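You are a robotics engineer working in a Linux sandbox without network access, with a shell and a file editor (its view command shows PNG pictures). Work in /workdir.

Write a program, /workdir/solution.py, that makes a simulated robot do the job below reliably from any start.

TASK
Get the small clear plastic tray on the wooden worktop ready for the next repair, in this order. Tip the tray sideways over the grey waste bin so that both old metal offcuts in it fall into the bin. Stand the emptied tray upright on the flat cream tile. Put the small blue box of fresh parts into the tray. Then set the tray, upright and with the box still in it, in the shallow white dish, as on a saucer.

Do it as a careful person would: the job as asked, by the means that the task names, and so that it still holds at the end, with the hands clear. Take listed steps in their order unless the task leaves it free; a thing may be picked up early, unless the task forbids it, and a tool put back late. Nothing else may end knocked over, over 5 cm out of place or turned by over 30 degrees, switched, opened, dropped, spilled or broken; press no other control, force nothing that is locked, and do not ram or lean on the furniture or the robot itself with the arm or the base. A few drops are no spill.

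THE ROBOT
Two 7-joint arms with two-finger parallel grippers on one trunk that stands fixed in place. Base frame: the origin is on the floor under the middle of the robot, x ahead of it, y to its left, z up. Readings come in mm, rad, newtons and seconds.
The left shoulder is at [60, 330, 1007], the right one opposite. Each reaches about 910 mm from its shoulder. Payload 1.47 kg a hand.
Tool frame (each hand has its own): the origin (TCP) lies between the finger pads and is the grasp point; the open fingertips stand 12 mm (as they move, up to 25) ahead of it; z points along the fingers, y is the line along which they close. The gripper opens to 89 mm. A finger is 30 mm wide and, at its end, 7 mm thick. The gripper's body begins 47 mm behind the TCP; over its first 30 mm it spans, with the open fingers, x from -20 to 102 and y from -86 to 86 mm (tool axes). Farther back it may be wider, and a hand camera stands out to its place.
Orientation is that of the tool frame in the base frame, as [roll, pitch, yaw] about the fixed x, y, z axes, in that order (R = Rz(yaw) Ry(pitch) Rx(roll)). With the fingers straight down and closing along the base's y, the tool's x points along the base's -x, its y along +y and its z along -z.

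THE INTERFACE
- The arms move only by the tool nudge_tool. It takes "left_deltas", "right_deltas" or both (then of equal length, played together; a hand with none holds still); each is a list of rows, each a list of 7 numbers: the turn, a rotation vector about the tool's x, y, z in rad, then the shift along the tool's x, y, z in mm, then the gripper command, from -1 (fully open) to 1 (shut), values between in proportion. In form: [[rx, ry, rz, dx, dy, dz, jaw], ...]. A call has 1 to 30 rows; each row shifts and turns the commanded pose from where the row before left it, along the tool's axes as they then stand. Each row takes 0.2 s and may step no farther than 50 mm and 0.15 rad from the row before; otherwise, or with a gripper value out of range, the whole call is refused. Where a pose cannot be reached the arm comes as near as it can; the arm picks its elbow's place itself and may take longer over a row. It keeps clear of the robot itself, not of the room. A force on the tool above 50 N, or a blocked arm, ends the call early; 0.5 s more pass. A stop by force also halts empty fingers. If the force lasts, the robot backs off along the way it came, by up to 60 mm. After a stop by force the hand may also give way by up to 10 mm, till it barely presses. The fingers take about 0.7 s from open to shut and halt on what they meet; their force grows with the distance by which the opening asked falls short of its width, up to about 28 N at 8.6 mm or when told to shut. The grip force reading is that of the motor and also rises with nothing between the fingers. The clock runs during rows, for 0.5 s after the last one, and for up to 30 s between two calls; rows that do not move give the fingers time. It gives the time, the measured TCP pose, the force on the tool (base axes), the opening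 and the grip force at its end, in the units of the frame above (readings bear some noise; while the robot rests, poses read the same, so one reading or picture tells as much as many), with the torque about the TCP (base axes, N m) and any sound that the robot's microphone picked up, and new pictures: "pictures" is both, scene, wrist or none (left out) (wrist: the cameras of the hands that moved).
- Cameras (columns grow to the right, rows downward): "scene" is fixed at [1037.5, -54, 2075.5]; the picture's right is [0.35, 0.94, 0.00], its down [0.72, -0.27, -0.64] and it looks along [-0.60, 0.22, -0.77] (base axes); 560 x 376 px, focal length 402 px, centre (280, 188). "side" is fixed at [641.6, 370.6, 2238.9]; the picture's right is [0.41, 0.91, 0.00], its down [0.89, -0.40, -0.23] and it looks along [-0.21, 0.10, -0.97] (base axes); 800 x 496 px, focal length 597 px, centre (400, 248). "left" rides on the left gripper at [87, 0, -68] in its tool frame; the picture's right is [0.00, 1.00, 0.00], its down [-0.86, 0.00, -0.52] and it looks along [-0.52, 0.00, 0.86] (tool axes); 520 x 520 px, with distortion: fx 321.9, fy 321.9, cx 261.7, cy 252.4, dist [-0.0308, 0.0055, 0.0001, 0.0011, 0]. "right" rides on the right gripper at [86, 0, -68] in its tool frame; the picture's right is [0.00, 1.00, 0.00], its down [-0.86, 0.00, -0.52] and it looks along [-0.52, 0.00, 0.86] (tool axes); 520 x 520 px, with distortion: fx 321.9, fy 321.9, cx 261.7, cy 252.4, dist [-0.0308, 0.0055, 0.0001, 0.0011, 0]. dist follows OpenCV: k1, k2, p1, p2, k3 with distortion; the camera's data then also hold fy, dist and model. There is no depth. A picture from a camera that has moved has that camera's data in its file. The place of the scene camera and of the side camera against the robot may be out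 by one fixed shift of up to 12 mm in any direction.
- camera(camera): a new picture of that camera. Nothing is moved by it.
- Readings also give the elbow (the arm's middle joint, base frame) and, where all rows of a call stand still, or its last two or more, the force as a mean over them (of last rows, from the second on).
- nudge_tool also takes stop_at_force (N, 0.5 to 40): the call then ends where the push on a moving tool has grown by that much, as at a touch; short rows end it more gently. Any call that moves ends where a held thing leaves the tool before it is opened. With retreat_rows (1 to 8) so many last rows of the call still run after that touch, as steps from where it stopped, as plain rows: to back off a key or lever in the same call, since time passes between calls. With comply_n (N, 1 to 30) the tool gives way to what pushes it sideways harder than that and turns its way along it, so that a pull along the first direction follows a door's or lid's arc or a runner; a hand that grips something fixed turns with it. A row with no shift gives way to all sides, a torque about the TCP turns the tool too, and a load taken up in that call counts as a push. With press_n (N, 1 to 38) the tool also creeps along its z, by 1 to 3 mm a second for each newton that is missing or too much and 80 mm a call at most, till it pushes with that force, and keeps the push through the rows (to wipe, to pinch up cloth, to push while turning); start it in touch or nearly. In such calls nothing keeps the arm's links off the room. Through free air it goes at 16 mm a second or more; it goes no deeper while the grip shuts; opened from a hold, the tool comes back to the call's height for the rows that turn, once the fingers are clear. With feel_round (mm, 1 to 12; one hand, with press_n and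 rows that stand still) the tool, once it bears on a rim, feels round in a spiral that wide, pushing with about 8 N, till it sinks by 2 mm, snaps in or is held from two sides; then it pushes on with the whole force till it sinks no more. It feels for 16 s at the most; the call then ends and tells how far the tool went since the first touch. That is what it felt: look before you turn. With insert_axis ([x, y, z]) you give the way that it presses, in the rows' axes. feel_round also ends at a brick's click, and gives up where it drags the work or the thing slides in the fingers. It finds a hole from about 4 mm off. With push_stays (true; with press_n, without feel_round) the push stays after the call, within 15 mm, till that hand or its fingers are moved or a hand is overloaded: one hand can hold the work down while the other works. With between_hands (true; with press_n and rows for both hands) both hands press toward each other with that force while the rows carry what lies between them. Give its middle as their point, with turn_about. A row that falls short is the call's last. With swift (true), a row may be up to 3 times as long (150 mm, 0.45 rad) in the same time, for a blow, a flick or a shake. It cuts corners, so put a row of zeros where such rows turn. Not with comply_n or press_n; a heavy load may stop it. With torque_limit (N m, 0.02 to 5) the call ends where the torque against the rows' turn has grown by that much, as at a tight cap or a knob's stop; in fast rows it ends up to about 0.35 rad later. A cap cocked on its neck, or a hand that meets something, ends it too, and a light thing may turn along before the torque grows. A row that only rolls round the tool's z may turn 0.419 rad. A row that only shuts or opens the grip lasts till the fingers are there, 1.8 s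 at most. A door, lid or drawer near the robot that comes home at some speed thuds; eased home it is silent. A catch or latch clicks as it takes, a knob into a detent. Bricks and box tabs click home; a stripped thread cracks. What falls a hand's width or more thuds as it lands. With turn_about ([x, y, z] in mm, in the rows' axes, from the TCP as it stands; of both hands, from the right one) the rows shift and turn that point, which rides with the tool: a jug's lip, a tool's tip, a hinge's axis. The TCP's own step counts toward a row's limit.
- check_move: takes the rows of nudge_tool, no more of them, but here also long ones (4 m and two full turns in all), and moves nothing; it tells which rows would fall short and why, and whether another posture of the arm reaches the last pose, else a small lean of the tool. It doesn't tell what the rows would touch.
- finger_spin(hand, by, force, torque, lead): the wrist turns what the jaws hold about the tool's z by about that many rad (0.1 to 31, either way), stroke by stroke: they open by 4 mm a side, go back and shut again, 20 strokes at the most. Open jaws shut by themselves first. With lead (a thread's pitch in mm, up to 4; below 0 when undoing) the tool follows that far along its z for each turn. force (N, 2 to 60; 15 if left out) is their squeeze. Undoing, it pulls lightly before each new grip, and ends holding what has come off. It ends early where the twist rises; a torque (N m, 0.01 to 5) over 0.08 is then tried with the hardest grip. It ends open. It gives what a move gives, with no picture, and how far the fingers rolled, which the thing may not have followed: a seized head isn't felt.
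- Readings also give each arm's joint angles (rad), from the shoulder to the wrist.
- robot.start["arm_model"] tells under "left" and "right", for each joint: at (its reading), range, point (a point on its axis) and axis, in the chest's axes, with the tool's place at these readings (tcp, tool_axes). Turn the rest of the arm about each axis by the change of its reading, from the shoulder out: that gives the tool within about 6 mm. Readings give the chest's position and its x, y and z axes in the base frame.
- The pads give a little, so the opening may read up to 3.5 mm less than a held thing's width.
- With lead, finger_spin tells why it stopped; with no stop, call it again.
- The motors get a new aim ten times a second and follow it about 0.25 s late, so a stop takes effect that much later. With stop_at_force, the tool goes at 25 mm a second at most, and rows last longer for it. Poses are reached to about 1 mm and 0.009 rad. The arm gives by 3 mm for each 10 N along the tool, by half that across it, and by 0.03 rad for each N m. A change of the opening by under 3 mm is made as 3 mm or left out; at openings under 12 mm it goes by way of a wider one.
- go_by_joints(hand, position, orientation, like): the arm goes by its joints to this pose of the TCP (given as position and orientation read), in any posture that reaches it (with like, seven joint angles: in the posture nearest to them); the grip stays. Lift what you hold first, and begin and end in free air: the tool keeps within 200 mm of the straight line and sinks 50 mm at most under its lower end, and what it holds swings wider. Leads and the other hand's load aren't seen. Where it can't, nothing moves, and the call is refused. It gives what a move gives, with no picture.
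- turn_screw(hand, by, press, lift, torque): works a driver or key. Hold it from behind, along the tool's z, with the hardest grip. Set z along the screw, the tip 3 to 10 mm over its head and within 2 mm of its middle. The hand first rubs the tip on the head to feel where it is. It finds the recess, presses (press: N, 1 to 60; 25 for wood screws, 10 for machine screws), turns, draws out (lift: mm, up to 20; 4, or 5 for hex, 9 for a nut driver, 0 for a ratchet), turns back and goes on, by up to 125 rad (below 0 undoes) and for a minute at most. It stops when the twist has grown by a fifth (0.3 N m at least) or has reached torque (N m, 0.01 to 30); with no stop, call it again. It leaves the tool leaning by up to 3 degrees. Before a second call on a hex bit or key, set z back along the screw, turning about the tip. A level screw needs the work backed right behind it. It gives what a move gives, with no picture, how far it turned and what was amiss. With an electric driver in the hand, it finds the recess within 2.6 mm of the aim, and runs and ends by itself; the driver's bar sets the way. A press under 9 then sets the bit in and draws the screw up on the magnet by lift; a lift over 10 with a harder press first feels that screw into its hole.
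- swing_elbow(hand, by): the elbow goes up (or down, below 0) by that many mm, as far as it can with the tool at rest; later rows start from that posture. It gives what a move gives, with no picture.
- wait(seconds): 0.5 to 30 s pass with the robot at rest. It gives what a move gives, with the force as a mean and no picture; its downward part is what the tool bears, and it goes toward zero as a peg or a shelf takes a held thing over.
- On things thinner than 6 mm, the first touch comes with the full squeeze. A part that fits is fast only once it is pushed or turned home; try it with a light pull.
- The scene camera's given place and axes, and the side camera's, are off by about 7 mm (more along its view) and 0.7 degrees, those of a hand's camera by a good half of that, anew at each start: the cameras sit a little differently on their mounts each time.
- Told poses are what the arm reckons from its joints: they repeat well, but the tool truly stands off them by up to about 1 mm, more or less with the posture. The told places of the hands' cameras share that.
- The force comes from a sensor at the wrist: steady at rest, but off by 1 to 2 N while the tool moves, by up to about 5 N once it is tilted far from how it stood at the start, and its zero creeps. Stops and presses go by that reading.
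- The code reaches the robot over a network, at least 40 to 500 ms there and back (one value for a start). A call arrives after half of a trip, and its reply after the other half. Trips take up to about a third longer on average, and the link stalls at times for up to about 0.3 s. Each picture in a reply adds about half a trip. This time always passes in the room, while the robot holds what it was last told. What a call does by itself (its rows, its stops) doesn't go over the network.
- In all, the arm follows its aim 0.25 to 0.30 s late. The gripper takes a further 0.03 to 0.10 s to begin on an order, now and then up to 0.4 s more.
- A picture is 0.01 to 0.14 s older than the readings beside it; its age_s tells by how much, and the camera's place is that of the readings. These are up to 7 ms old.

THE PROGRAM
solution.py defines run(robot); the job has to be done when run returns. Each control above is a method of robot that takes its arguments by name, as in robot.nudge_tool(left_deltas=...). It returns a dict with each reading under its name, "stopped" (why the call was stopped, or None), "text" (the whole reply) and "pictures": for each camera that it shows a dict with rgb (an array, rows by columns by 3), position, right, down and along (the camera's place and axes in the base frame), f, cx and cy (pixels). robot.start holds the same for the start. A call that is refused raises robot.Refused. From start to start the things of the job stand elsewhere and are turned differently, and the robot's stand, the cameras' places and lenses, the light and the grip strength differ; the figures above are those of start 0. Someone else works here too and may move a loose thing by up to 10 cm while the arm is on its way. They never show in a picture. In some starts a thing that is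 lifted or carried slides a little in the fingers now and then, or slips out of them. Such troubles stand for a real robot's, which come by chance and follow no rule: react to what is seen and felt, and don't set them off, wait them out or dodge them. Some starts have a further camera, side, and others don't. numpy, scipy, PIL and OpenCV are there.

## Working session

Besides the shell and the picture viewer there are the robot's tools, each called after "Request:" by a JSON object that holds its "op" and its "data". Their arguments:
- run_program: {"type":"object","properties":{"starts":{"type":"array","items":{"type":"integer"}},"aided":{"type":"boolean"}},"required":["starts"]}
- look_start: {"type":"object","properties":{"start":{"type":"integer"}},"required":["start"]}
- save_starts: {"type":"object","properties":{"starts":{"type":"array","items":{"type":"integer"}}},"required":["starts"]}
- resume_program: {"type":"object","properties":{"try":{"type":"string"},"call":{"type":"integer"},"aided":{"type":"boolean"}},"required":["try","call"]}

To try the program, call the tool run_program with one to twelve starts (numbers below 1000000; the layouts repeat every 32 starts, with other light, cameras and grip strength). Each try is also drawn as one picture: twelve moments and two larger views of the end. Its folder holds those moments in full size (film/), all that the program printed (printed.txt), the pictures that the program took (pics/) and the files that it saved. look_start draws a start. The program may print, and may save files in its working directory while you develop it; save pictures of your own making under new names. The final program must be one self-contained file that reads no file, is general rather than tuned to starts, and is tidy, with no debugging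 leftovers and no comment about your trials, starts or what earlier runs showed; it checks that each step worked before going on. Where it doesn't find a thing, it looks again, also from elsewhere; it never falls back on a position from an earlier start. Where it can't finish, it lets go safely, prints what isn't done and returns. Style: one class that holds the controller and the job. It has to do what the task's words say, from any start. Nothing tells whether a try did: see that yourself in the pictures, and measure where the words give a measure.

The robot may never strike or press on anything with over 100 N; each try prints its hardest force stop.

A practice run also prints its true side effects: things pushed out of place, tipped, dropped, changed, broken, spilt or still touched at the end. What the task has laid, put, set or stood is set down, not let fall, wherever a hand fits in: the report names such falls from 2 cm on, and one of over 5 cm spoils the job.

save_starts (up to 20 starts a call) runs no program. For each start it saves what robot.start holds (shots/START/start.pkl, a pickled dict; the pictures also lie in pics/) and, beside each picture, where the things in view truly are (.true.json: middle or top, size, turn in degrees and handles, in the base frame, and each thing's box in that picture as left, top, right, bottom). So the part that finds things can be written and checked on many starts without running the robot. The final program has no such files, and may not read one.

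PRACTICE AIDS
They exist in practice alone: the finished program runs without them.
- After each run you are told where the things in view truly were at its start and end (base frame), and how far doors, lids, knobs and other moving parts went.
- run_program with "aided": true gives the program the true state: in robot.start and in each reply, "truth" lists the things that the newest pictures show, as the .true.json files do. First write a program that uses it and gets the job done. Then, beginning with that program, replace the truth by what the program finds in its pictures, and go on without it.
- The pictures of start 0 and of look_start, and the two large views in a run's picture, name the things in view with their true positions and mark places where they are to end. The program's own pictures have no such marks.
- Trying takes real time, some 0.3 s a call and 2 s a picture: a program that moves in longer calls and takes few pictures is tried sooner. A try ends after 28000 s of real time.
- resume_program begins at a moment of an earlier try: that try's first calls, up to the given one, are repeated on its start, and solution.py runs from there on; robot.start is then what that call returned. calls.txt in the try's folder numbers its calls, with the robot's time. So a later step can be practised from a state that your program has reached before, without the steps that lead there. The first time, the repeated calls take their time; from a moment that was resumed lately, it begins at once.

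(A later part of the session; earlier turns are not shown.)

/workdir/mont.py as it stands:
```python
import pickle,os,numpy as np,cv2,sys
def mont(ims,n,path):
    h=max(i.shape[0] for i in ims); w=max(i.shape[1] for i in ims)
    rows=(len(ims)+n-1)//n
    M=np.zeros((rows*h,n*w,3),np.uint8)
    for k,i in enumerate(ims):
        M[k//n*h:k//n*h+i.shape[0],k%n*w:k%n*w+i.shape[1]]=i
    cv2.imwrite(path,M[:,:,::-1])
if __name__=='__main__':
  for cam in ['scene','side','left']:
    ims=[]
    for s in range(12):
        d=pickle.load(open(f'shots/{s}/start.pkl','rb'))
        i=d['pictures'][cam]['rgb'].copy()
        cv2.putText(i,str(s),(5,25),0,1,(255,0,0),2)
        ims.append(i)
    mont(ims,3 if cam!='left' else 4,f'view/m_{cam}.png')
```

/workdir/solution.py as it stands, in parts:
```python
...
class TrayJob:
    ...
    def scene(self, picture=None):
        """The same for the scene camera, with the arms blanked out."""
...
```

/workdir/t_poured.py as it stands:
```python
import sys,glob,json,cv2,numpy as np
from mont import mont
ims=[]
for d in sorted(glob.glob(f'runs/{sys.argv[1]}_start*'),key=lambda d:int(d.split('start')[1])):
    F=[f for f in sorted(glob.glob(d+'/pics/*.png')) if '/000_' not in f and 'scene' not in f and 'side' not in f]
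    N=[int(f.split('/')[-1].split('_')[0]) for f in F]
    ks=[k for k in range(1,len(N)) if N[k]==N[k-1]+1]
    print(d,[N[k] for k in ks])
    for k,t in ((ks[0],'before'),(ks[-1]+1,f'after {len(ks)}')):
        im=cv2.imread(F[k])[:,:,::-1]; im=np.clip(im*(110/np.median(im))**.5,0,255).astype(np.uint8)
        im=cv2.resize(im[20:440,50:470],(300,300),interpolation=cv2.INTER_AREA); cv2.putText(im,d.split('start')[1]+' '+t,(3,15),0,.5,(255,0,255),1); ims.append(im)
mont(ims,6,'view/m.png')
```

Request:
{"op": "run_program", "data": {"starts": [118,119,120,121,122,123,124,125,126,128,129,143]}}

```text
start 118: the program ran to its end; ended at 268 s after 174 calls; force stops 0; side effects: none; picture: runs/044_start118/film.png
truly, at the start (base frame, mm): screw tray middle [628.0, -184.0, 904.0], turned -108.0 degrees; waste bin middle [559.0, 160.0, 1030.0], turned -132.0 degrees; ceramic soldering tile middle [742.0, -259.0, 901.0], turned -15.0 degrees; motors box middle [800.0, 86.0, 912.0], turned -122.0 degrees; screw tray top [628.0, -184.0, 899.0], turned -108.0 degrees; parts dish middle [738.0, -9.0, 903.0], turned 164.0 degrees
truly, at the end (base frame, mm): screw tray middle [742.0, -11.0, 908.0], turned -105.0 degrees; waste bin middle [621.0, 161.0, 1030.0], turned -132.0 degrees; ceramic soldering tile middle [742.0, -259.0, 901.0], turned -15.0 degrees; motors box middle [751.0, -16.0, 920.0], turned -104.0 degrees; screw tray top [742.0, -11.0, 903.0], turned -105.0 degrees; parts dish middle [737.0, -10.0, 903.0], turned 164.0 degrees
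truly, parts that move: cameras drawer slides from 0 (shut) to 130 (open) mm: 0 at the start, 0 to 0 on the way, 0 at the end; motors drawer slides from 0 (shut) to 130 (open) mm: 0 at the start, 0 to 0 on the way, 0 at the end; kitchen scale tare button slides from 0 (shut) to 2 (open) mm: -0 at the start, -0 to -0 on the way, -0 at the end; grey cupboard drawer slides from 0 (shut) to 475 (open) mm: 0 at the start, 0 to 0 on the way, 0 at the end; shields drawer slides from 0 (shut) to 130 (open) mm: 0 at the start, 0 to 0 on the way, 0 at the end; picks drawer slides from 0 (shut) to 130 (open) mm: 0 at the start, 0 to 0 on the way, 0 at the end; tested drawer slides from 0 (shut) to 130 (open) mm: 0 at the start, 0 to 0 on the way, 0 at the end; boards drawer slides from 0 (shut) to 130 (open) mm: 0 at the start, 0 to 0 on the way, 0 at the end
The job is done.

start 119: the program ran to its end; ended at 197 s after 140 calls; force stops 0; side effects: none; picture: runs/044_start119/film.png
truly, at the start (base frame, mm): screw tray middle [654.0, -100.0, 904.0], turned 133.0 degrees; waste bin middle [526.0, 116.0, 1030.0], turned 122.0 degrees; metal offcut middle [643.0, -110.0, 900.0], turned 133.0 degrees; ceramic soldering tile middle [753.0, -182.0, 901.0], turned 27.0 degrees; motors box middle [777.0, 56.0, 912.0], turned -105.0 degrees; screw tray top [654.0, -100.0, 899.0], turned 133.0 degrees; parts dish middle [870.0, -93.0, 903.0], turned 143.0 degrees
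truly, at the end (base frame, mm): screw tray middle [874.0, -95.0, 908.0], turned 53.0 degrees; waste bin middle [526.0, 116.0, 1030.0], turned 122.0 degrees; ceramic soldering tile middle [753.0, -182.0, 901.0], turned 27.0 degrees; motors box middle [883.0, -100.0, 920.0], turned -126.0 degrees; screw tray top [874.0, -95.0, 903.0], turned 53.0 degrees; parts dish middle [870.0, -93.0, 903.0], turned 143.0 degrees
truly, parts that move: cameras drawer slides from 0 (shut) to 130 (open) mm: 0 at the start, 0 to 0 on the way, 0 at the end; kitchen scale tare button slides from 0 (shut) to 2 (open) mm: -0 at the start, -0 to -0 on the way, -0 at the end; motors drawer slides from 0 (shut) to 130 (open) mm: 0 at the start, 0 to 0 on the way, 0 at the end; grey cupboard drawer slides from 0 (shut) to 475 (open) mm: 0 at the start, 0 to 0 on the way, 0 at the end; shields drawer slides from 0 (shut) to 130 (open) mm: 0 at the start, 0 to 0 on the way, 0 at the end; boards drawer slides from 0 (shut) to 130 (open) mm: 0 at the start, 0 to 0 on the way, 0 at the end; picks drawer slides from 0 (shut) to 130 (open) mm: 0 at the start, 0 to 0 on the way, 0 at the end; tested drawer slides from 0 (shut) to 130 (open) mm: 0 at the start, 0 to 0 on the way, 0 at the end
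The job is done.

start 120: the program ran to its end; ended at 171 s after 131 calls; force stops 0; side effects: none; picture: runs/044_start120/film.png
truly, at the start (base frame, mm): screw tray middle [627.0, -112.0, 904.0], turned -55.0 degrees; waste bin middle [597.0, 167.0, 1030.0], turned 136.0 degrees; metal offcut middle [615.0, -121.0, 900.0], turned -55.0 degrees; ceramic soldering tile middle [734.0, -187.0, 901.0], turned -122.0 degrees; motors box middle [773.0, -49.0, 912.0], turned -68.0 degrees; screw tray top [627.0, -112.0, 899.0], turned -55.0 degrees; parts dish middle [880.0, -108.0, 903.0], turned 17.0 degrees
truly, at the end (base frame, mm): screw tray middle [879.0, -109.0, 908.0], turned -73.0 degrees; waste bin middle [597.0, 167.0, 1030.0], turned 137.0 degrees; ceramic soldering tile middle [734.0, -187.0, 901.0], turned -122.0 degrees; motors box middle [877.0, -108.0, 920.0], turned -162.0 degrees; screw tray top [879.0, -109.0, 903.0], turned -73.0 degrees; parts dish middle [880.0, -108.0, 903.0], turned 17.0 degrees
truly, parts that move: cameras drawer slides from 0 (shut) to 130 (open) mm: 0 at the start, 0 to 0 on the way, 0 at the end; motors drawer slides from 0 (shut) to 130 (open) mm: 0 at the start, 0 to 0 on the way, 0 at the end; shields drawer slides from 0 (shut) to 130 (open) mm: 0 at the start, 0 to 0 on the way, 0 at the end; kitchen scale tare button slides from 0 (shut) to 2 (open) mm: -0 at the start, -0 to -0 on the way, -0 at the end; grey cupboard drawer slides from 0 (shut) to 475 (open) mm: 0 at the start, 0 to 0 on the way, 0 at the end; picks drawer slides from 0 (shut) to 130 (open) mm: 0 at the start, 0 to 0 on the way, 0 at the end; boards drawer slides from 0 (shut) to 130 (open) mm: 0 at the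 start, 0 to 0 on the way, 0 at the end; tested drawer slides from 0 (shut) to 130 (open) mm: 0 at the start, 0 to 0 on the way, 0 at the end
The job is done.

start 121: the program ran to its end; ended at 166 s after 141 calls; force stops 0; side effects: none; picture: runs/044_start121/film.png
truly, at the start (base frame, mm): screw tray middle [716.0, -13.0, 904.0], turned 150.0 degrees; waste bin middle [538.0, 93.0, 1030.0], turned -129.0 degrees; ceramic soldering tile middle [747.0, -270.0, 901.0], turned 138.0 degrees; motors box middle [684.0, -200.0, 912.0], turned -123.0 degrees; screw tray top [716.0, -13.0, 899.0], turned 150.0 degrees; parts dish middle [858.0, -141.0, 903.0], turned -123.0 degrees
truly, at the end (base frame, mm): screw tray middle [861.0, -138.0, 908.0], turned 146.0 degrees; waste bin middle [582.0, 163.0, 1030.0], turned -128.0 degrees; ceramic soldering tile middle [747.0, -270.0, 901.0], turned 138.0 degrees; motors box middle [867.0, -129.0, 920.0], turned -123.0 degrees; screw tray top [861.0, -138.0, 903.0], turned 146.0 degrees; parts dish middle [858.0, -141.0, 903.0], turned -123.0 degrees
truly, parts that move: cameras drawer slides from 0 (shut) to 130 (open) mm: 0 at the start, 0 to 0 on the way, 0 at the end; motors drawer slides from 0 (shut) to 130 (open) mm: 0 at the start, 0 to 0 on the way, 0 at the end; kitchen scale tare button slides from 0 (shut) to 2 (open) mm: -0 at the start, -0 to -0 on the way, -0 at the end; shields drawer slides from 0 (shut) to 130 (open) mm: 0 at the start, 0 to 0 on the way, 0 at the end; grey cupboard drawer slides from 0 (shut) to 475 (open) mm: 0 at the start, 0 to 0 on the way, 0 at the end; boards drawer slides from 0 (shut) to 130 (open) mm: 0 at the start, 0 to 0 on the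 way, 0 at the end; picks drawer slides from 0 (shut) to 130 (open) mm: 0 at the start, 0 to 0 on the way, 0 at the end; tested drawer slides from 0 (shut) to 130 (open) mm: 0 at the start, 0 to 0 on the way, 0 at the end
The job is done.

start 122: the program ran to its end; ended at 168 s after 141 calls; force stops 0; side effects: none; picture: runs/044_start122/film.png
truly, at the start (base frame, mm): screw tray middle [639.0, -180.0, 904.0], turned -146.0 degrees; waste bin middle [506.0, 67.0, 1030.0], turned 45.0 degrees; ceramic soldering tile middle [734.0, -259.0, 901.0], turned 80.0 degrees; motors box middle [699.0, 1.0, 912.0], turned -66.0 degrees; screw tray top [639.0, -180.0, 899.0], turned -146.0 degrees; parts dish middle [810.0, -138.0, 903.0], turned 45.0 degrees; cable box middle [831.0, 244.0, 1337.0], turned -42.0 degrees; masking tape middle [689.0, 237.0, 907.0], turned 45.0 degrees
truly, at the end (base frame, mm): screw tray middle [808.0, -138.0, 908.0], turned -46.0 degrees; waste bin middle [506.0, 67.0, 1030.0], turned 45.0 degrees; ceramic soldering tile middle [734.0, -259.0, 901.0], turned 80.0 degrees; motors box middle [809.0, -139.0, 920.0], turned -46.0 degrees; screw tray top [808.0, -138.0, 903.0], turned -46.0 degrees; parts dish middle [810.0, -138.0, 903.0], turned 45.0 degrees; cable box middle [831.0, 244.0, 1337.0], turned -42.0 degrees; masking tape middle [689.0, 237.0, 907.0], turned 45.0 degrees
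truly, parts that move: cameras drawer slides from 0 (shut) to 130 (open) mm: 0 at the start, 0 to 0 on the way, 0 at the end; motors drawer slides from 0 (shut) to 130 (open) mm: 0 at the start, 0 to 0 on the way, 0 at the end; kitchen scale tare button slides from 0 (shut) to 2 (open) mm: -0 at the start, -0 to -0 on the way, -0 at the end; shields drawer slides from 0 (shut) to 130 (open) mm: 0 at the start, 0 to 0 on the way, 0 at the end; boards drawer slides from 0 (shut) to 130 (open) mm: 0 at the start, 0 to 0 on the way, 0 at the end; picks drawer slides from 0 (shut) to 130 (open) mm: 0 at the start, 0 to 0 on the way, 0 at the end; tested drawer slides from 0 (shut) to 130 (open) mm: 0 at the start, 0 to 0 on the way, 0 at the end; cells drawer slides from 0 (shut) to 130 (open) mm: 0 at the start, 0 to 0 on the way, 0 at the end
The job is done.

start 123: the program ran to its end; ended at 198 s after 163 calls; force stops 0; side effects: none; picture: runs/044_start123/film.png
truly, at the start (base frame, mm): screw tray middle [678.0, -78.0, 904.0], turned 176.0 degrees; waste bin middle [477.0, 72.0, 1030.0], turned -120.0 degrees; ceramic soldering tile middle [696.0, -249.0, 901.0], turned -41.0 degrees; motors box middle [810.0, -55.0, 912.0], turned -46.0 degrees; screw tray top [678.0, -78.0, 899.0], turned 176.0 degrees; parts dish middle [746.0, 11.0, 903.0], turned -46.0 degrees
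truly, at the end (base frame, mm): screw tray middle [743.0, 13.0, 908.0], turned 43.0 degrees; waste bin middle [477.0, 72.0, 1030.0], turned -120.0 degrees; metal offcut middle [462.0, 114.0, 900.0], turned 62.0 degrees; metal offcut middle [496.0, 10.0, 900.0], turned 129.0 degrees; ceramic soldering tile middle [696.0, -249.0, 901.0], turned -41.0 degrees; motors box middle [735.0, 19.0, 920.0], turned -47.0 degrees; screw tray top [743.0, 13.0, 903.0], turned 43.0 degrees; parts dish middle [745.0, 10.0, 903.0], turned -46.0 degrees
truly, parts that move: cameras drawer slides from 0 (shut) to 130 (open) mm: 0 at the start, 0 to 0 on the way, 0 at the end; motors drawer slides from 0 (shut) to 130 (open) mm: 0 at the start, 0 to 0 on the way, 0 at the end; shields drawer slides from 0 (shut) to 130 (open) mm: 0 at the start, 0 to 0 on the way, 0 at the end; kitchen scale tare button slides from 0 (shut) to 2 (open) mm: -0 at the start, -0 to -0 on the way, -0 at the end; grey cupboard drawer slides from 0 (shut) to 475 (open) mm: 0 at the start, 0 to 0 on the way, 0 at the end; boards drawer slides from 0 (shut) to 130 (open) mm: 0 at the start, 0 to 0 on the way, 0 at the end; picks drawer slides from 0 (shut) to 130 (open) mm: 0 at the start, 0 to 0 on the way, 0 at the end; tested drawer slides from 0 (shut) to 130 (open) mm: 0 at the start, 0 to 0 on the way, 0 at the end
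The job is done.

start 124: the program ran to its end; ended at 163 s after 136 calls; force stops 0; side effects: none; picture: runs/044_start124/film.png
truly, at the start (base frame, mm): screw tray middle [651.0, -28.0, 904.0], turned -101.0 degrees; waste bin middle [590.0, 188.0, 1030.0], turned 51.0 degrees; metal offcut middle [665.0, -31.0, 900.0], turned -101.0 degrees; metal offcut middle [636.0, -25.0, 900.0], turned -101.0 degrees; ceramic soldering tile middle [767.0, -177.0, 901.0], turned 14.0 degrees; motors box middle [803.0, 40.0, 912.0], turned 54.0 degrees; screw tray top [651.0, -28.0, 899.0], turned -101.0 degrees; parts dish middle [841.0, -71.0, 903.0], turned -49.0 degrees
truly, at the end (base frame, mm): screw tray middle [844.0, -74.0, 908.0], turned -139.0 degrees; waste bin middle [590.0, 188.0, 1030.0], turned 51.0 degrees; metal offcut middle [572.0, 169.0, 900.0], turned -160.0 degrees; metal offcut middle [533.0, 158.0, 900.0], turned -80.0 degrees; ceramic soldering tile middle [767.0, -177.0, 901.0], turned 14.0 degrees; motors box middle [852.0, -82.0, 920.0], turned 42.0 degrees; screw tray top [844.0, -74.0, 903.0], turned -139.0 degrees; parts dish middle [841.0, -71.0, 903.0], turned -49.0 degrees
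truly, parts that move: kitchen scale tare button slides from 0 (shut) to 2 (open) mm: -0 at the start, -0 to -0 on the way, -0 at the end; grey cupboard drawer slides from 0 (shut) to 475 (open) mm: 0 at the start, 0 to 0 on the way, 0 at the end; cameras drawer slides from 0 (shut) to 130 (open) mm: 0 at the start, 0 to 0 on the way, 0 at the end; motors drawer slides from 0 (shut) to 130 (open) mm: 0 at the start, 0 to 0 on the way, 0 at the end; shields drawer slides from 0 (shut) to 130 (open) mm: 0 at the start, 0 to 0 on the way, 0 at the end; boards drawer slides from 0 (shut) to 130 (open) mm: 0 at the start, 0 to 0 on the way, 0 at the end; picks drawer slides from 0 (shut) to 130 (open) mm: 0 at the start, 0 to 0 on the way, 0 at the end; tested drawer slides from 0 (shut) to 130 (open) mm: 0 at the start, 0 to 0 on the way, 0 at the end
The job is done.

start 125: the program ran to its end; ended at 201 s after 130 calls; force stops 0; side effects: none; picture: runs/044_start125/film.png
truly, at the start (base frame, mm): screw tray middle [713.0, -146.0, 904.0], turned -119.0 degrees; waste bin middle [513.0, 8.0, 1030.0], turned 40.0 degrees; ceramic soldering tile middle [696.0, -301.0, 901.0], turned 52.0 degrees; motors box middle [808.0, -52.0, 912.0], turned 140.0 degrees; screw tray top [713.0, -146.0, 899.0], turned -119.0 degrees; parts dish middle [896.0, -122.0, 903.0], turned 45.0 degrees; cable box middle [831.0, 173.0, 1337.0], turned -42.0 degrees
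truly, at the end (base frame, mm): screw tray middle [892.0, -126.0, 908.0], turned 135.0 degrees; waste bin middle [513.0, 8.0, 1030.0], turned 40.0 degrees; ceramic soldering tile middle [696.0, -301.0, 901.0], turned 52.0 degrees; motors box middle [898.0, -118.0, 920.0], turned 135.0 degrees; screw tray top [892.0, -126.0, 903.0], turned 135.0 degrees; parts dish middle [896.0, -122.0, 903.0], turned 45.0 degrees; cable box middle [831.0, 173.0, 1337.0], turned -42.0 degrees
truly, parts that move: cameras drawer slides from 0 (shut) to 130 (open) mm: 0 at the start, 0 to 0 on the way, 0 at the end; motors drawer slides from 0 (shut) to 130 (open) mm: 0 at the start, 0 to 0 on the way, 0 at the end; kitchen scale tare button slides from 0 (shut) to 2 (open) mm: -0 at the start, -0 to -0 on the way, -0 at the end; shields drawer slides from 0 (shut) to 130 (open) mm: 0 at the start, 0 to 0 on the way, 0 at the end; grey cupboard drawer slides from 0 (shut) to 475 (open) mm: 0 at the start, 0 to 0 on the way, 0 at the end; boards drawer slides from 0 (shut) to 130 (open) mm: 0 at the start, 0 to 0 on the way, 0 at the end; picks drawer slides from 0 (shut) to 130 (open) mm: 0 at the start, 0 to 0 on the way, 0 at the end; tested drawer slides from 0 (shut) to 130 (open) mm: 0 at the start, 0 to 0 on the way, 0 at the end
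The job is done.

start 126: the program ran to its end; ended at 164 s after 141 calls; force stops 0; side effects: none; picture: runs/044_start126/film.png
truly, at the start (base frame, mm): screw tray middle [752.0, -114.0, 904.0], turned 16.0 degrees; waste bin middle [513.0, -21.0, 1030.0], turned 168.0 degrees; metal offcut middle [747.0, -99.0, 900.0], turned 16.0 degrees; ceramic soldering tile middle [718.0, -272.0, 901.0], turned 10.0 degrees; motors box middle [838.0, -22.0, 912.0], turned -132.0 degrees; screw tray top [752.0, -114.0, 899.0], turned 16.0 degrees; parts dish middle [876.0, -148.0, 903.0], turned 38.0 degrees; cable box middle [831.0, 173.0, 1337.0], turned -42.0 degrees
truly, at the end (base frame, mm): screw tray middle [876.0, -147.0, 908.0], turned 129.0 degrees; waste bin middle [513.0, -21.0, 1030.0], turned 168.0 degrees; metal offcut middle [486.0, 13.0, 900.0], turned -147.0 degrees; ceramic soldering tile middle [718.0, -272.0, 901.0], turned 10.0 degrees; motors box middle [867.0, -155.0, 920.0], turned -51.0 degrees; screw tray top [876.0, -147.0, 903.0], turned 129.0 degrees; parts dish middle [876.0, -148.0, 903.0], turned 38.0 degrees; cable box middle [831.0, 173.0, 1337.0], turned -42.0 degrees
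truly, parts that move: cameras drawer slides from 0 (shut) to 130 (open) mm: 0 at the start, 0 to 0 on the way, 0 at the end; motors drawer slides from 0 (shut) to 130 (open) mm: 0 at the start, 0 to 0 on the way, 0 at the end; shields drawer slides from 0 (shut) to 130 (open) mm: 0 at the start, 0 to 0 on the way, 0 at the end; kitchen scale tare button slides from 0 (shut) to 2 (open) mm: -0 at the start, -0 to -0 on the way, -0 at the end; boards drawer slides from 0 (shut) to 130 (open) mm: 0 at the start, 0 to 0 on the way, 0 at the end; picks drawer slides from 0 (shut) to 130 (open) mm: 0 at the start, 0 to 0 on the way, 0 at the end; grey cupboard drawer slides from 0 (shut) to 475 (open) mm: 0 at the start, 0 to 0 on the way, 0 at the end; tested drawer slides from 0 (shut) to 130 (open) mm: 0 at the start, 0 to 0 on the way, 0 at the end
The job is done.

start 128: the program ran to its end; ended at 241 s after 210 calls; force stops 0; side effects: none; picture: runs/044_start128/film.png
truly, at the start (base frame, mm): screw tray middle [559.0, 433.0, 904.0], turned 21.0 degrees; waste bin middle [336.0, 547.0, 1030.0], turned 87.0 degrees; ceramic soldering tile middle [717.0, 443.0, 901.0], turned 22.0 degrees; motors box middle [515.0, 553.0, 912.0], turned 137.0 degrees; screw tray top [559.0, 433.0, 899.0], turned 21.0 degrees; parts dish middle [763.0, 570.0, 903.0], turned 90.0 degrees
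truly, at the end (base frame, mm): screw tray middle [734.0, 569.0, 908.0], turned -23.0 degrees; waste bin middle [336.0, 547.0, 1030.0], turned 87.0 degrees; ceramic soldering tile middle [717.0, 443.0, 901.0], turned 22.0 degrees; motors box middle [732.0, 558.0, 920.0], turned 68.0 degrees; screw tray top [734.0, 569.0, 903.0], turned -23.0 degrees; parts dish middle [734.0, 569.0, 903.0], turned 69.0 degrees
truly, parts that move: cameras drawer slides from 0 (shut) to 130 (open) mm: 0 at the start, 0 to 0 on the way, 0 at the end; kitchen scale tare button slides from 0 (shut) to 2 (open) mm: -0 at the start, -0 to -0 on the way, -0 at the end; motors drawer slides from 0 (shut) to 130 (open) mm: 0 at the start, 0 to 0 on the way, 0 at the end; grey cupboard drawer slides from 0 (shut) to 475 (open) mm: 0 at the start, 0 to 0 on the way, 0 at the end; shields drawer slides from 0 (shut) to 130 (open) mm: 0 at the start, 0 to 0 on the way, 0 at the end; picks drawer slides from 0 (shut) to 130 (open) mm: 0 at the start, 0 to 0 on the way, 0 at the end; boards drawer slides from 0 (shut) to 130 (open) mm: 0 at the start, 0 to 0 on the way, 0 at the end; tested drawer slides from 0 (shut) to 130 (open) mm: 0 at the start, 0 to 0 on the way, 0 at the end
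The job is done.

start 129: the program ran to its end; ended at 284 s after 166 calls; force stops 0; side effects: none; picture: runs/044_start129/film.png
truly, at the start (base frame, mm): screw tray middle [764.0, -35.0, 904.0], turned -85.0 degrees; waste bin middle [535.0, 11.0, 1030.0], turned -137.0 degrees; metal offcut middle [779.0, -33.0, 900.0], turned -85.0 degrees; ceramic soldering tile middle [767.0, -269.0, 901.0], turned -106.0 degrees; motors box middle [666.0, -161.0, 912.0], turned 46.0 degrees; screw tray top [764.0, -35.0, 899.0], turned -85.0 degrees; parts dish middle [876.0, -141.0, 903.0], turned 45.0 degrees; cable box middle [831.0, 244.0, 1337.0], turned -42.0 degrees
truly, at the end (base frame, mm): screw tray middle [855.0, -111.0, 908.0], turned -63.0 degrees; waste bin middle [535.0, 11.0, 1030.0], turned -137.0 degrees; metal offcut middle [567.0, -17.0, 900.0], turned -168.0 degrees; ceramic soldering tile middle [767.0, -269.0, 901.0], turned -106.0 degrees; motors box middle [856.0, -110.0, 920.0], turned 116.0 degrees; screw tray top [855.0, -111.0, 903.0], turned -63.0 degrees; parts dish middle [855.0, -112.0, 903.0], turned 27.0 degrees; cable box middle [831.0, 244.0, 1337.0], turned -42.0 degrees
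truly, parts that move: cameras drawer slides from 0 (shut) to 130 (open) mm: 0 at the start, 0 to 0 on the way, 0 at the end; motors drawer slides from 0 (shut) to 130 (open) mm: 0 at the start, 0 to 0 on the way, 0 at the end; boards drawer slides from 0 (shut) to 130 (open) mm: 0 at the start, 0 to 0 on the way, 0 at the end; shields drawer slides from 0 (shut) to 130 (open) mm: 0 at the start, 0 to 0 on the way, 0 at the end; picks drawer slides from 0 (shut) to 130 (open) mm: 0 at the start, 0 to 0 on the way, 0 at the end; kitchen scale tare button slides from 0 (shut) to 2 (open) mm: -0 at the start, -0 to -0 on the way, -0 at the end; tested drawer slides from 0 (shut) to 130 (open) mm: 0 at the start, 0 to 0 on the way, 0 at the end; grey cupboard drawer slides from 0 (shut) to 475 (open) mm: 0 at the start, 0 to 0 on the way, 0 at the end
The job is done.

start 143: the program ran to its end; ended at 266 s after 211 calls; force stops 0; side effects: none; picture: runs/044_start143/film.png
truly, at the start (base frame, mm): screw tray middle [620.0, -101.0, 904.0], turned 97.0 degrees; waste bin middle [518.0, 67.0, 1030.0], turned 43.0 degrees; ceramic soldering tile middle [712.0, -183.0, 901.0], turned 49.0 degrees; motors box middle [672.0, 166.0, 912.0], turned -89.0 degrees; screw tray top [620.0, -101.0, 899.0], turned 97.0 degrees; parts dish middle [833.0, -124.0, 903.0], turned 143.0 degrees
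truly, at the end (base frame, mm): screw tray middle [837.0, -128.0, 908.0], turned 52.0 degrees; waste bin middle [518.0, 67.0, 1030.0], turned 43.0 degrees; ceramic soldering tile middle [712.0, -183.0, 901.0], turned 49.0 degrees; motors box middle [844.0, -134.0, 920.0], turned -129.0 degrees; screw tray top [837.0, -128.0, 903.0], turned 52.0 degrees; parts dish middle [833.0, -124.0, 903.0], turned 143.0 degrees
truly, parts that move: cameras drawer slides from 0 (shut) to 130 (open) mm: 0 at the start, 0 to 0 on the way, 0 at the end; motors drawer slides from 0 (shut) to 130 (open) mm: 0 at the start, 0 to 0 on the way, 0 at the end; shields drawer slides from 0 (shut) to 130 (open) mm: 0 at the start, 0 to 0 on the way, 0 at the end; kitchen scale tare button slides from 0 (shut) to 2 (open) mm: -0 at the start, -0 to -0 on the way, -0 at the end; grey cupboard drawer slides from 0 (shut) to 475 (open) mm: 0 at the start, 0 to 0 on the way, 0 at the end; boards drawer slides from 0 (shut) to 130 (open) mm: 0 at the start, 0 to 0 on the way, 0 at the end; picks drawer slides from 0 (shut) to 130 (open) mm: 0 at the start, 0 to 0 on the way, 0 at the end; tested drawer slides from 0 (shut) to 130 (open) mm: 0 at the start, 0 to 0 on the way, 0 at the end
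The job is done.
```

```bash
cd /workdir; cp solution.py final_c11b.py; python3 t_poured.py 044; cp view/m.png view/poured.png; python3 - <<'E'
import glob,cv2,numpy as np
from mont import mont
ims=[]
for s in (118,121):
    F=sorted(glob.glob(f'runs/044_start{s}/pics/*scene.png'))[:12]
    for f in F:
        im=cv2.imread(f)[:,:,::-1].copy(); im=cv2.resize(im[0:376,90:530],(293,251),interpolation=cv2.INTER_AREA); cv2.putText(im,f'{s} '+f.split('/')[-1][:3],(3,15),0,.5,(255,0,255),1); ims.append(im)
mont(ims,6,'view/m.png')
E
grep -n wait runs/044_start*/calls.txt | cut -c6-
```

```text
runs/044_start118 [55, 68]
runs/044_start119 [44]
runs/044_start120 [36]
runs/044_start121 [41]
runs/044_start122 [38]
runs/044_start123 [71]
runs/044_start124 [41]
runs/044_start125 [33]
runs/044_start126 [36]
runs/044_start128 [78]
runs/044_start129 [76]
runs/044_start143 [36]
044_start118/calls.txt:9:9 14.9 s wait
044_start121/calls.txt:7:7 9.9 s wait
```

View /workdir/view/poured.png

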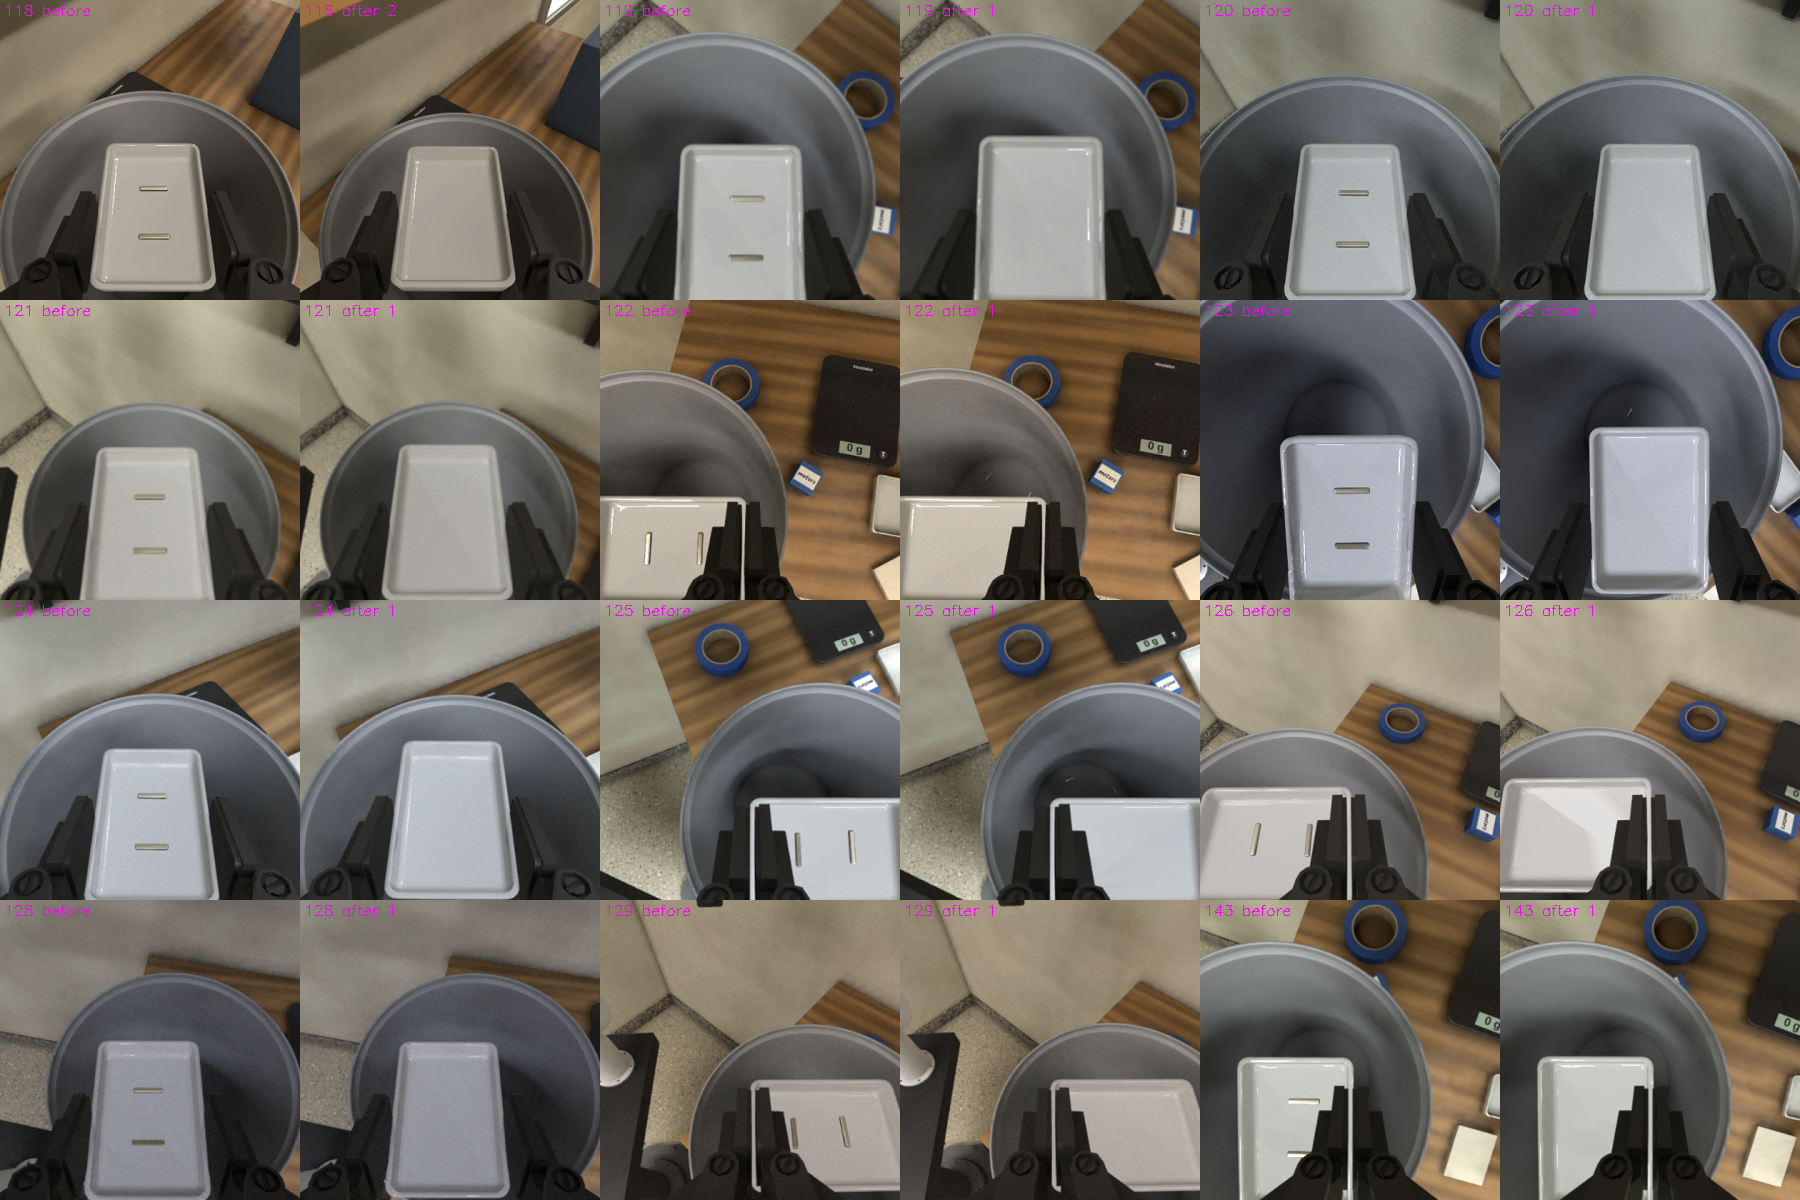

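View /workdir/view/m.png

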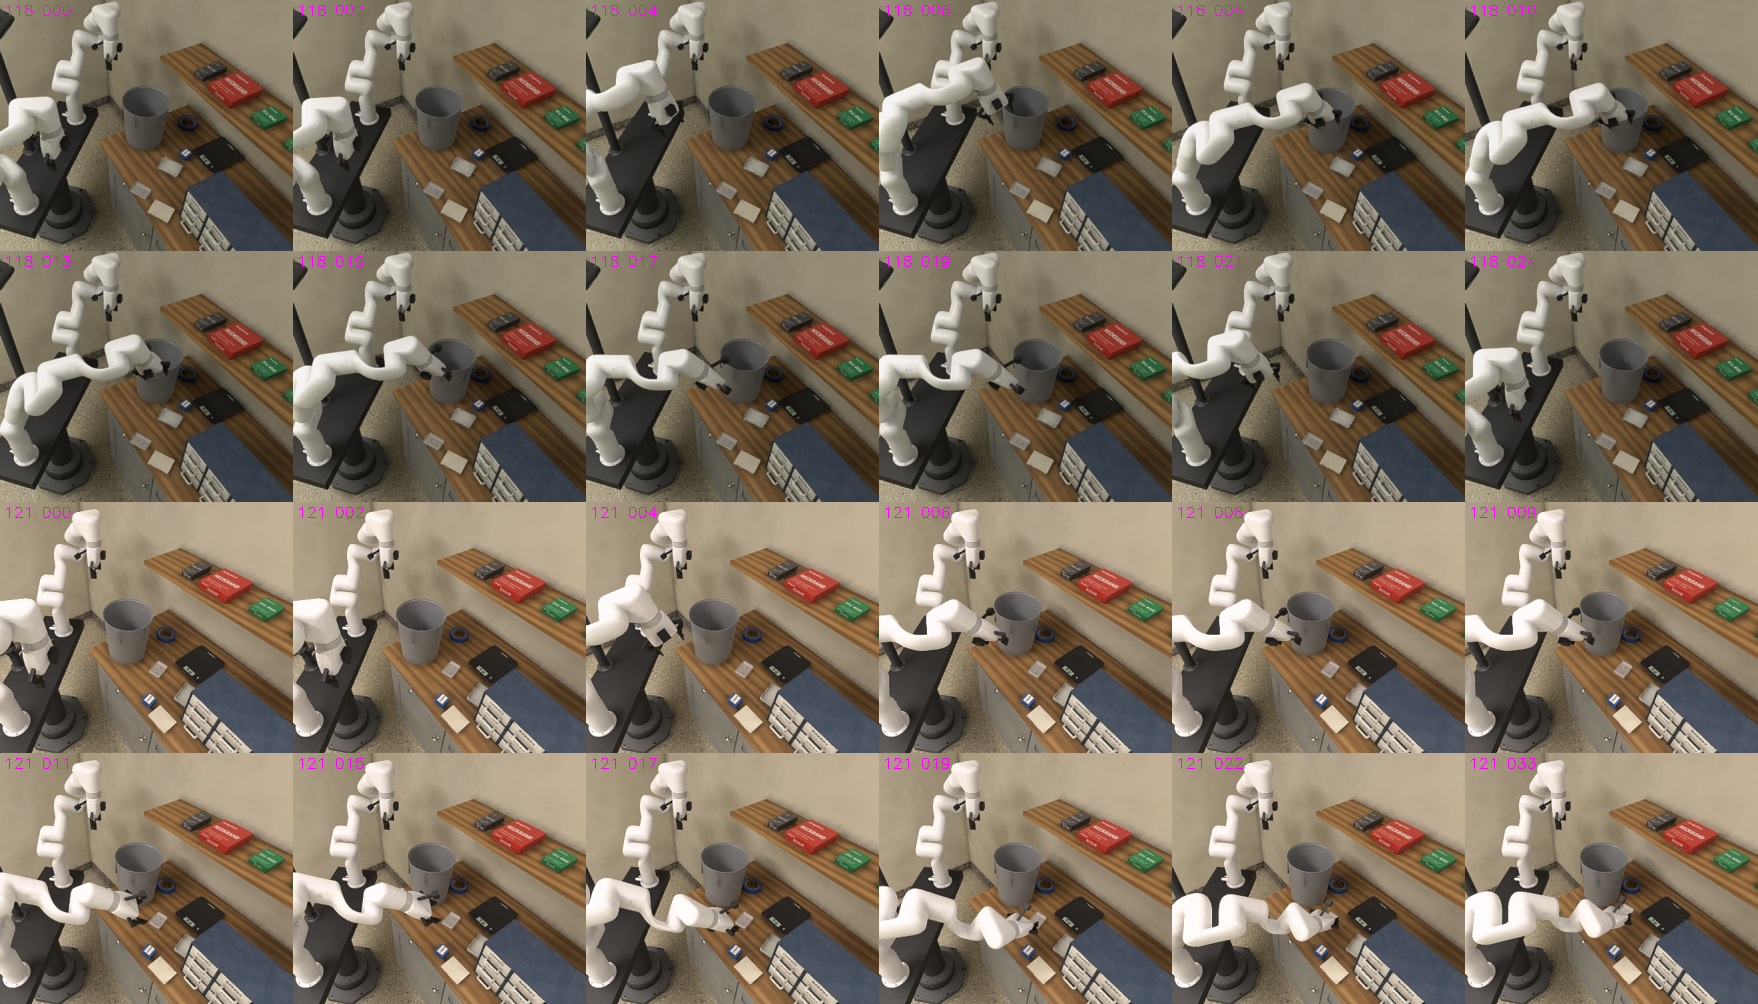

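```bash
cd /workdir; sed -n '50,74p' runs/044_start118/calls.txt | awk '{printf "%s:%s%s ",$1,$2,substr($4,1,1)}'; echo; ls runs/044_start118/pics | grep -E 'right.png' | tr '\n' ' '; cat > solution.py <<'E'
def run(robot):
    s=robot.start
    print(s.get('heard'), s.get('stopped'), s.get('time_s'))
    for cam in ('scene','side','right','left'):
        try: r=robot.camera(camera=cam)
        except robot.Refused as e: print(cam,e); continue
        print(cam,[(t['name'],t.get('centre')) for t in r.get('truth',[]) if 'offcut' in t['name'] or 'bin' in t['name']])
E
```

```text
50:80.0n 51:80.4c 52:81.0c 53:81.9c 54:87.9n 55:92.4n 56:92.8c 57:93.5c 58:98.0n 59:98.4c 60:99.0c 61:101.2n 62:101.6c 63:102.4c 64:103.3c 65:109.4n 66:113.9n 67:114.3c 68:114.9c 69:118.1n 70:118.5c 71:119.1c 72:122.1n 73:122.5c 74:123.1c 
000_right.png 011_right.png 018_right.png 113_right.png 116_right.png 121_right.png 125_right.png 128_right.png 131_right.png 134_right.png 142_right.png 147_right.png 150_right.png 155_right.png 159_right.png 162_right.png 165_right.png 168_right.png 179_right.png 
```

Request:
{"op": "resume_program", "data": {"try": "044_start118", "call": 54, "aided": true}}

```text
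start 118: the program ran to its end; ended at 90 s after 4 calls; force stops 0; side effects: screw tray tipped; screw tray is still touched; picture: runs/045_start118/film.png
truly, at the start (base frame, mm): screw tray middle [628.0, -184.0, 904.0], turned -108.0 degrees; waste bin middle [559.0, 160.0, 1030.0], turned -132.0 degrees; ceramic soldering tile middle [742.0, -259.0, 901.0], turned -15.0 degrees; motors box middle [800.0, 86.0, 912.0], turned -122.0 degrees; screw tray top [628.0, -184.0, 899.0], turned -108.0 degrees; parts dish middle [738.0, -9.0, 903.0], turned 164.0 degrees
truly, at the end (base frame, mm): screw tray middle [610.0, 117.0, 1230.0], turned 125.0 degrees; waste bin middle [621.0, 161.0, 1030.0], turned -132.0 degrees; ceramic soldering tile middle [742.0, -259.0, 901.0], turned -15.0 degrees; motors box middle [800.0, 86.0, 912.0], turned -122.0 degrees; screw tray top [611.0, 121.0, 1233.0], turned 125.0 degrees; parts dish middle [738.0, -9.0, 903.0], turned 164.0 degrees; cable box middle [831.0, 244.0, 1337.0], turned -42.0 degrees; earphone box middle [940.0, 134.0, 1342.0], turned -45.0 degrees; masking tape middle [779.0, 326.0, 907.0], turned 45.0 degrees
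truly, parts that move: cameras drawer slides from 0 (shut) to 130 (open) mm: 0 at the start, 0 to 0 on the way, 0 at the end; motors drawer slides from 0 (shut) to 130 (open) mm: 0 at the start, 0 to 0 on the way, 0 at the end; kitchen scale tare button slides from 0 (shut) to 2 (open) mm: -0 at the start, -0 to -0 on the way, -0 at the end; grey cupboard drawer slides from 0 (shut) to 475 (open) mm: 0 at the start, 0 to 0 on the way, 0 at the end; shields drawer slides from 0 (shut) to 130 (open) mm: 0 at the start, 0 to 0 on the way, 0 at the end; picks drawer slides from 0 (shut) to 130 (open) mm: 0 at the start, 0 to 0 on the way, 0 at the end; tested drawer slides from 0 (shut) to 130 (open) mm: 0 at the start, 0 to 0 on the way, 0 at the end; boards drawer slides from 0 (shut) to 130 (open) mm: 0 at the start, 0 to 0 on the way, 0 at the end
thud None 87.9
scene [('waste bin', [621.0, 161.0, 1030.0])]
side [('waste bin', [621.0, 161.0, 1030.0])]
right [('waste bin', [621.0, 161.0, 1030.0])]
left [('waste bin', [621.0, 161.0, 1030.0])]
```

```bash
cd /workdir; cat > solution.py <<'E'
def run(robot):
    s=robot.start
    print(s.get('left_position'), s.get('left_orientation'))
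    robot.nudge_tool(left_deltas=[[0,0,0,0,0,-25,-1]]*3+[[0,0,0,-25,-17,0,-1]]*10)
    for k in range(3):
        r=robot.camera(camera='left')
        print([(t['name'],t.get('centre')) for t in r.get('truth',[]) if 'offcut' in t['name'] or 'bin' in t['name']])
        robot.nudge_tool(left_deltas=[[0,0,0,-15,0,0,-1]]*2)
E
```

```text
(no output)
```

Request:
{"op": "resume_program", "data": {"try": "044_start118", "call": 174, "aided": true}}

```text
start 118: the program ran to its end; ended at 276 s after 7 calls; force stops 0; side effects: none; picture: runs/046_start118/film.png
truly, at the start (base frame, mm): screw tray middle [628.0, -184.0, 904.0], turned -108.0 degrees; waste bin middle [559.0, 160.0, 1030.0], turned -132.0 degrees; ceramic soldering tile middle [742.0, -259.0, 901.0], turned -15.0 degrees; motors box middle [800.0, 86.0, 912.0], turned -122.0 degrees; screw tray top [628.0, -184.0, 899.0], turned -108.0 degrees; parts dish middle [738.0, -9.0, 903.0], turned 164.0 degrees
truly, at the end (base frame, mm): screw tray middle [742.0, -12.0, 908.0], turned -106.0 degrees; waste bin middle [621.0, 161.0, 1030.0], turned -132.0 degrees; ceramic soldering tile middle [742.0, -259.0, 901.0], turned -15.0 degrees; motors box middle [745.0, -16.0, 920.0], turned -106.0 degrees; screw tray top [742.0, -12.0, 903.0], turned -106.0 degrees; parts dish middle [738.0, -9.0, 903.0], turned 164.0 degrees; cable box middle [831.0, 244.0, 1337.0], turned -42.0 degrees
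truly, parts that move: cameras drawer slides from 0 (shut) to 130 (open) mm: 0 at the start, 0 to 0 on the way, 0 at the end; motors drawer slides from 0 (shut) to 130 (open) mm: 0 at the start, 0 to 0 on the way, 0 at the end; shields drawer slides from 0 (shut) to 130 (open) mm: 0 at the start, 0 to 0 on the way, 0 at the end; kitchen scale tare button slides from 0 (shut) to 2 (open) mm: -0 at the start, -0 to -0 on the way, -0 at the end; grey cupboard drawer slides from 0 (shut) to 475 (open) mm: 0 at the start, 0 to 0 on the way, 0 at the end; boards drawer slides from 0 (shut) to 130 (open) mm: 0 at the start, 0 to 0 on the way, 0 at the end; picks drawer slides from 0 (shut) to 130 (open) mm: 0 at the start, 0 to 0 on the way, 0 at the end; tested drawer slides from 0 (shut) to 130 (open) mm: 0 at the start, 0 to 0 on the way, 0 at the end
[326.8, 329.9, 1229.6] [-3.14, 0.005, -3.136]
[('waste bin', [621.0, 161.0, 1030.0])]
[('waste bin', [621.0, 161.0, 1030.0])]
[('waste bin', [621.0, 161.0, 1030.0])]
```

```bash
cd /workdir; cp final_c11b.py solution.py; python3 - <<'E'
import glob,cv2,numpy as np
from mont import mont
F=[f for f in sorted(glob.glob('runs/046_start118/pics/*left.png'))][-3:]; print(F)
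ims=[]
for f in F:
    im=cv2.imread(f)[:,:,::-1].astype(float); im=np.clip(im*2.5,0,255).astype(np.uint8); ims.append(im)
mont(ims,3,'view/m.png')
E
```

```text
['runs/046_start118/pics/210_left.png', 'runs/046_start118/pics/212_left.png', 'runs/046_start118/pics/215_left.png']
```

View /workdir/view/m.png

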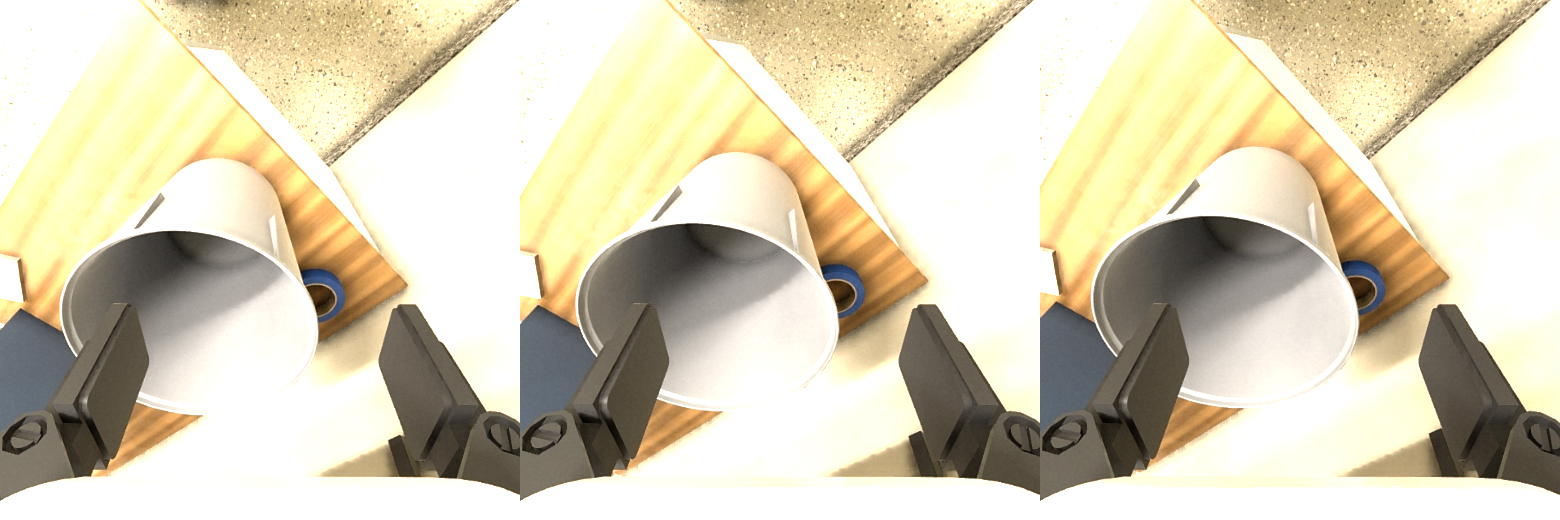

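```bash
cd /workdir; for f in 210 212 215; do cut -c1-200 runs/046_start118/pics/${f}_left.json; echo; done; cut -c1-200 runs/044_start118/pics/000_left.json; echo; tail -8 runs/046_start118/calls.txt; ls runs/046_start118/pics | tail -12
```

```text
{"position": [390.7, 227.4, 1371.7], "right": [-0.0039, 1.0, 0.0009], "down": [0.8498, 0.0029, 0.5271], "along": [0.5271, 0.0027, -0.8498], "f": 321.9, "cx": 261.7, "cy": 252.4, "fy": 321.9, "dist": [

{"position": [395.9, 227.6, 1369.1], "right": [-0.0037, 1.0, 0.003], "down": [0.8453, 0.0015, 0.5343], "along": [0.5343, 0.0046, -0.8453], "f": 321.9, "cx": 261.7, "cy": 252.4, "fy": 321.9, "dist": [-

{"position": [401.3, 228.9, 1366.6], "right": [-0.0039, 1.0, 0.0019], "down": [0.8422, 0.0022, 0.5392], "along": [0.5392, 0.0038, -0.8422], "f": 321.9, "cx": 261.7, "cy": 252.4, "fy": 321.9, "dist": [

{"position": [240.3, 330.8, 1297.7], "right": [0.0003, 1.0, 0.0004], "down": [0.8557, -0.0004, 0.5175], "along": [0.5175, 0.0002, -0.8557], "f": 321.9, "cx": 261.7, "cy": 252.4, "fy": 321.9, "dist": [

174 267.3 s go_by_joints
175 270.5 s nudge_tool
176 270.8 s camera
177 272.1 s nudge_tool
178 272.5 s camera
179 274.1 s nudge_tool
180 274.5 s camera
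181 275.7 s nudge_tool
210_left.json
210_left.png
212_left.json
212_left.png
215_left.json
215_left.png
```

```bash
cd /workdir; cat > solution.py <<'E'
def run(robot):
    r=robot.camera(camera='side')
    print([(t['name'],t.get('centre')) for t in r.get('truth',[]) if 'offcut' in t['name'] or 'bin' in t['name']])
    for p in ([700,161,1290],[660,120,1290]):
        try: robot.go_by_joints(hand='left',position=p,orientation=[-3.14,0,3.14])
        except robot.Refused as e: print(e); continue
        r=robot.camera(camera='left')
        print([(t['name'],t.get('centre')) for t in r.get('truth',[]) if 'offcut' in t['name'] or 'bin' in t['name']])
        break
E
```

```text
(no output)
```

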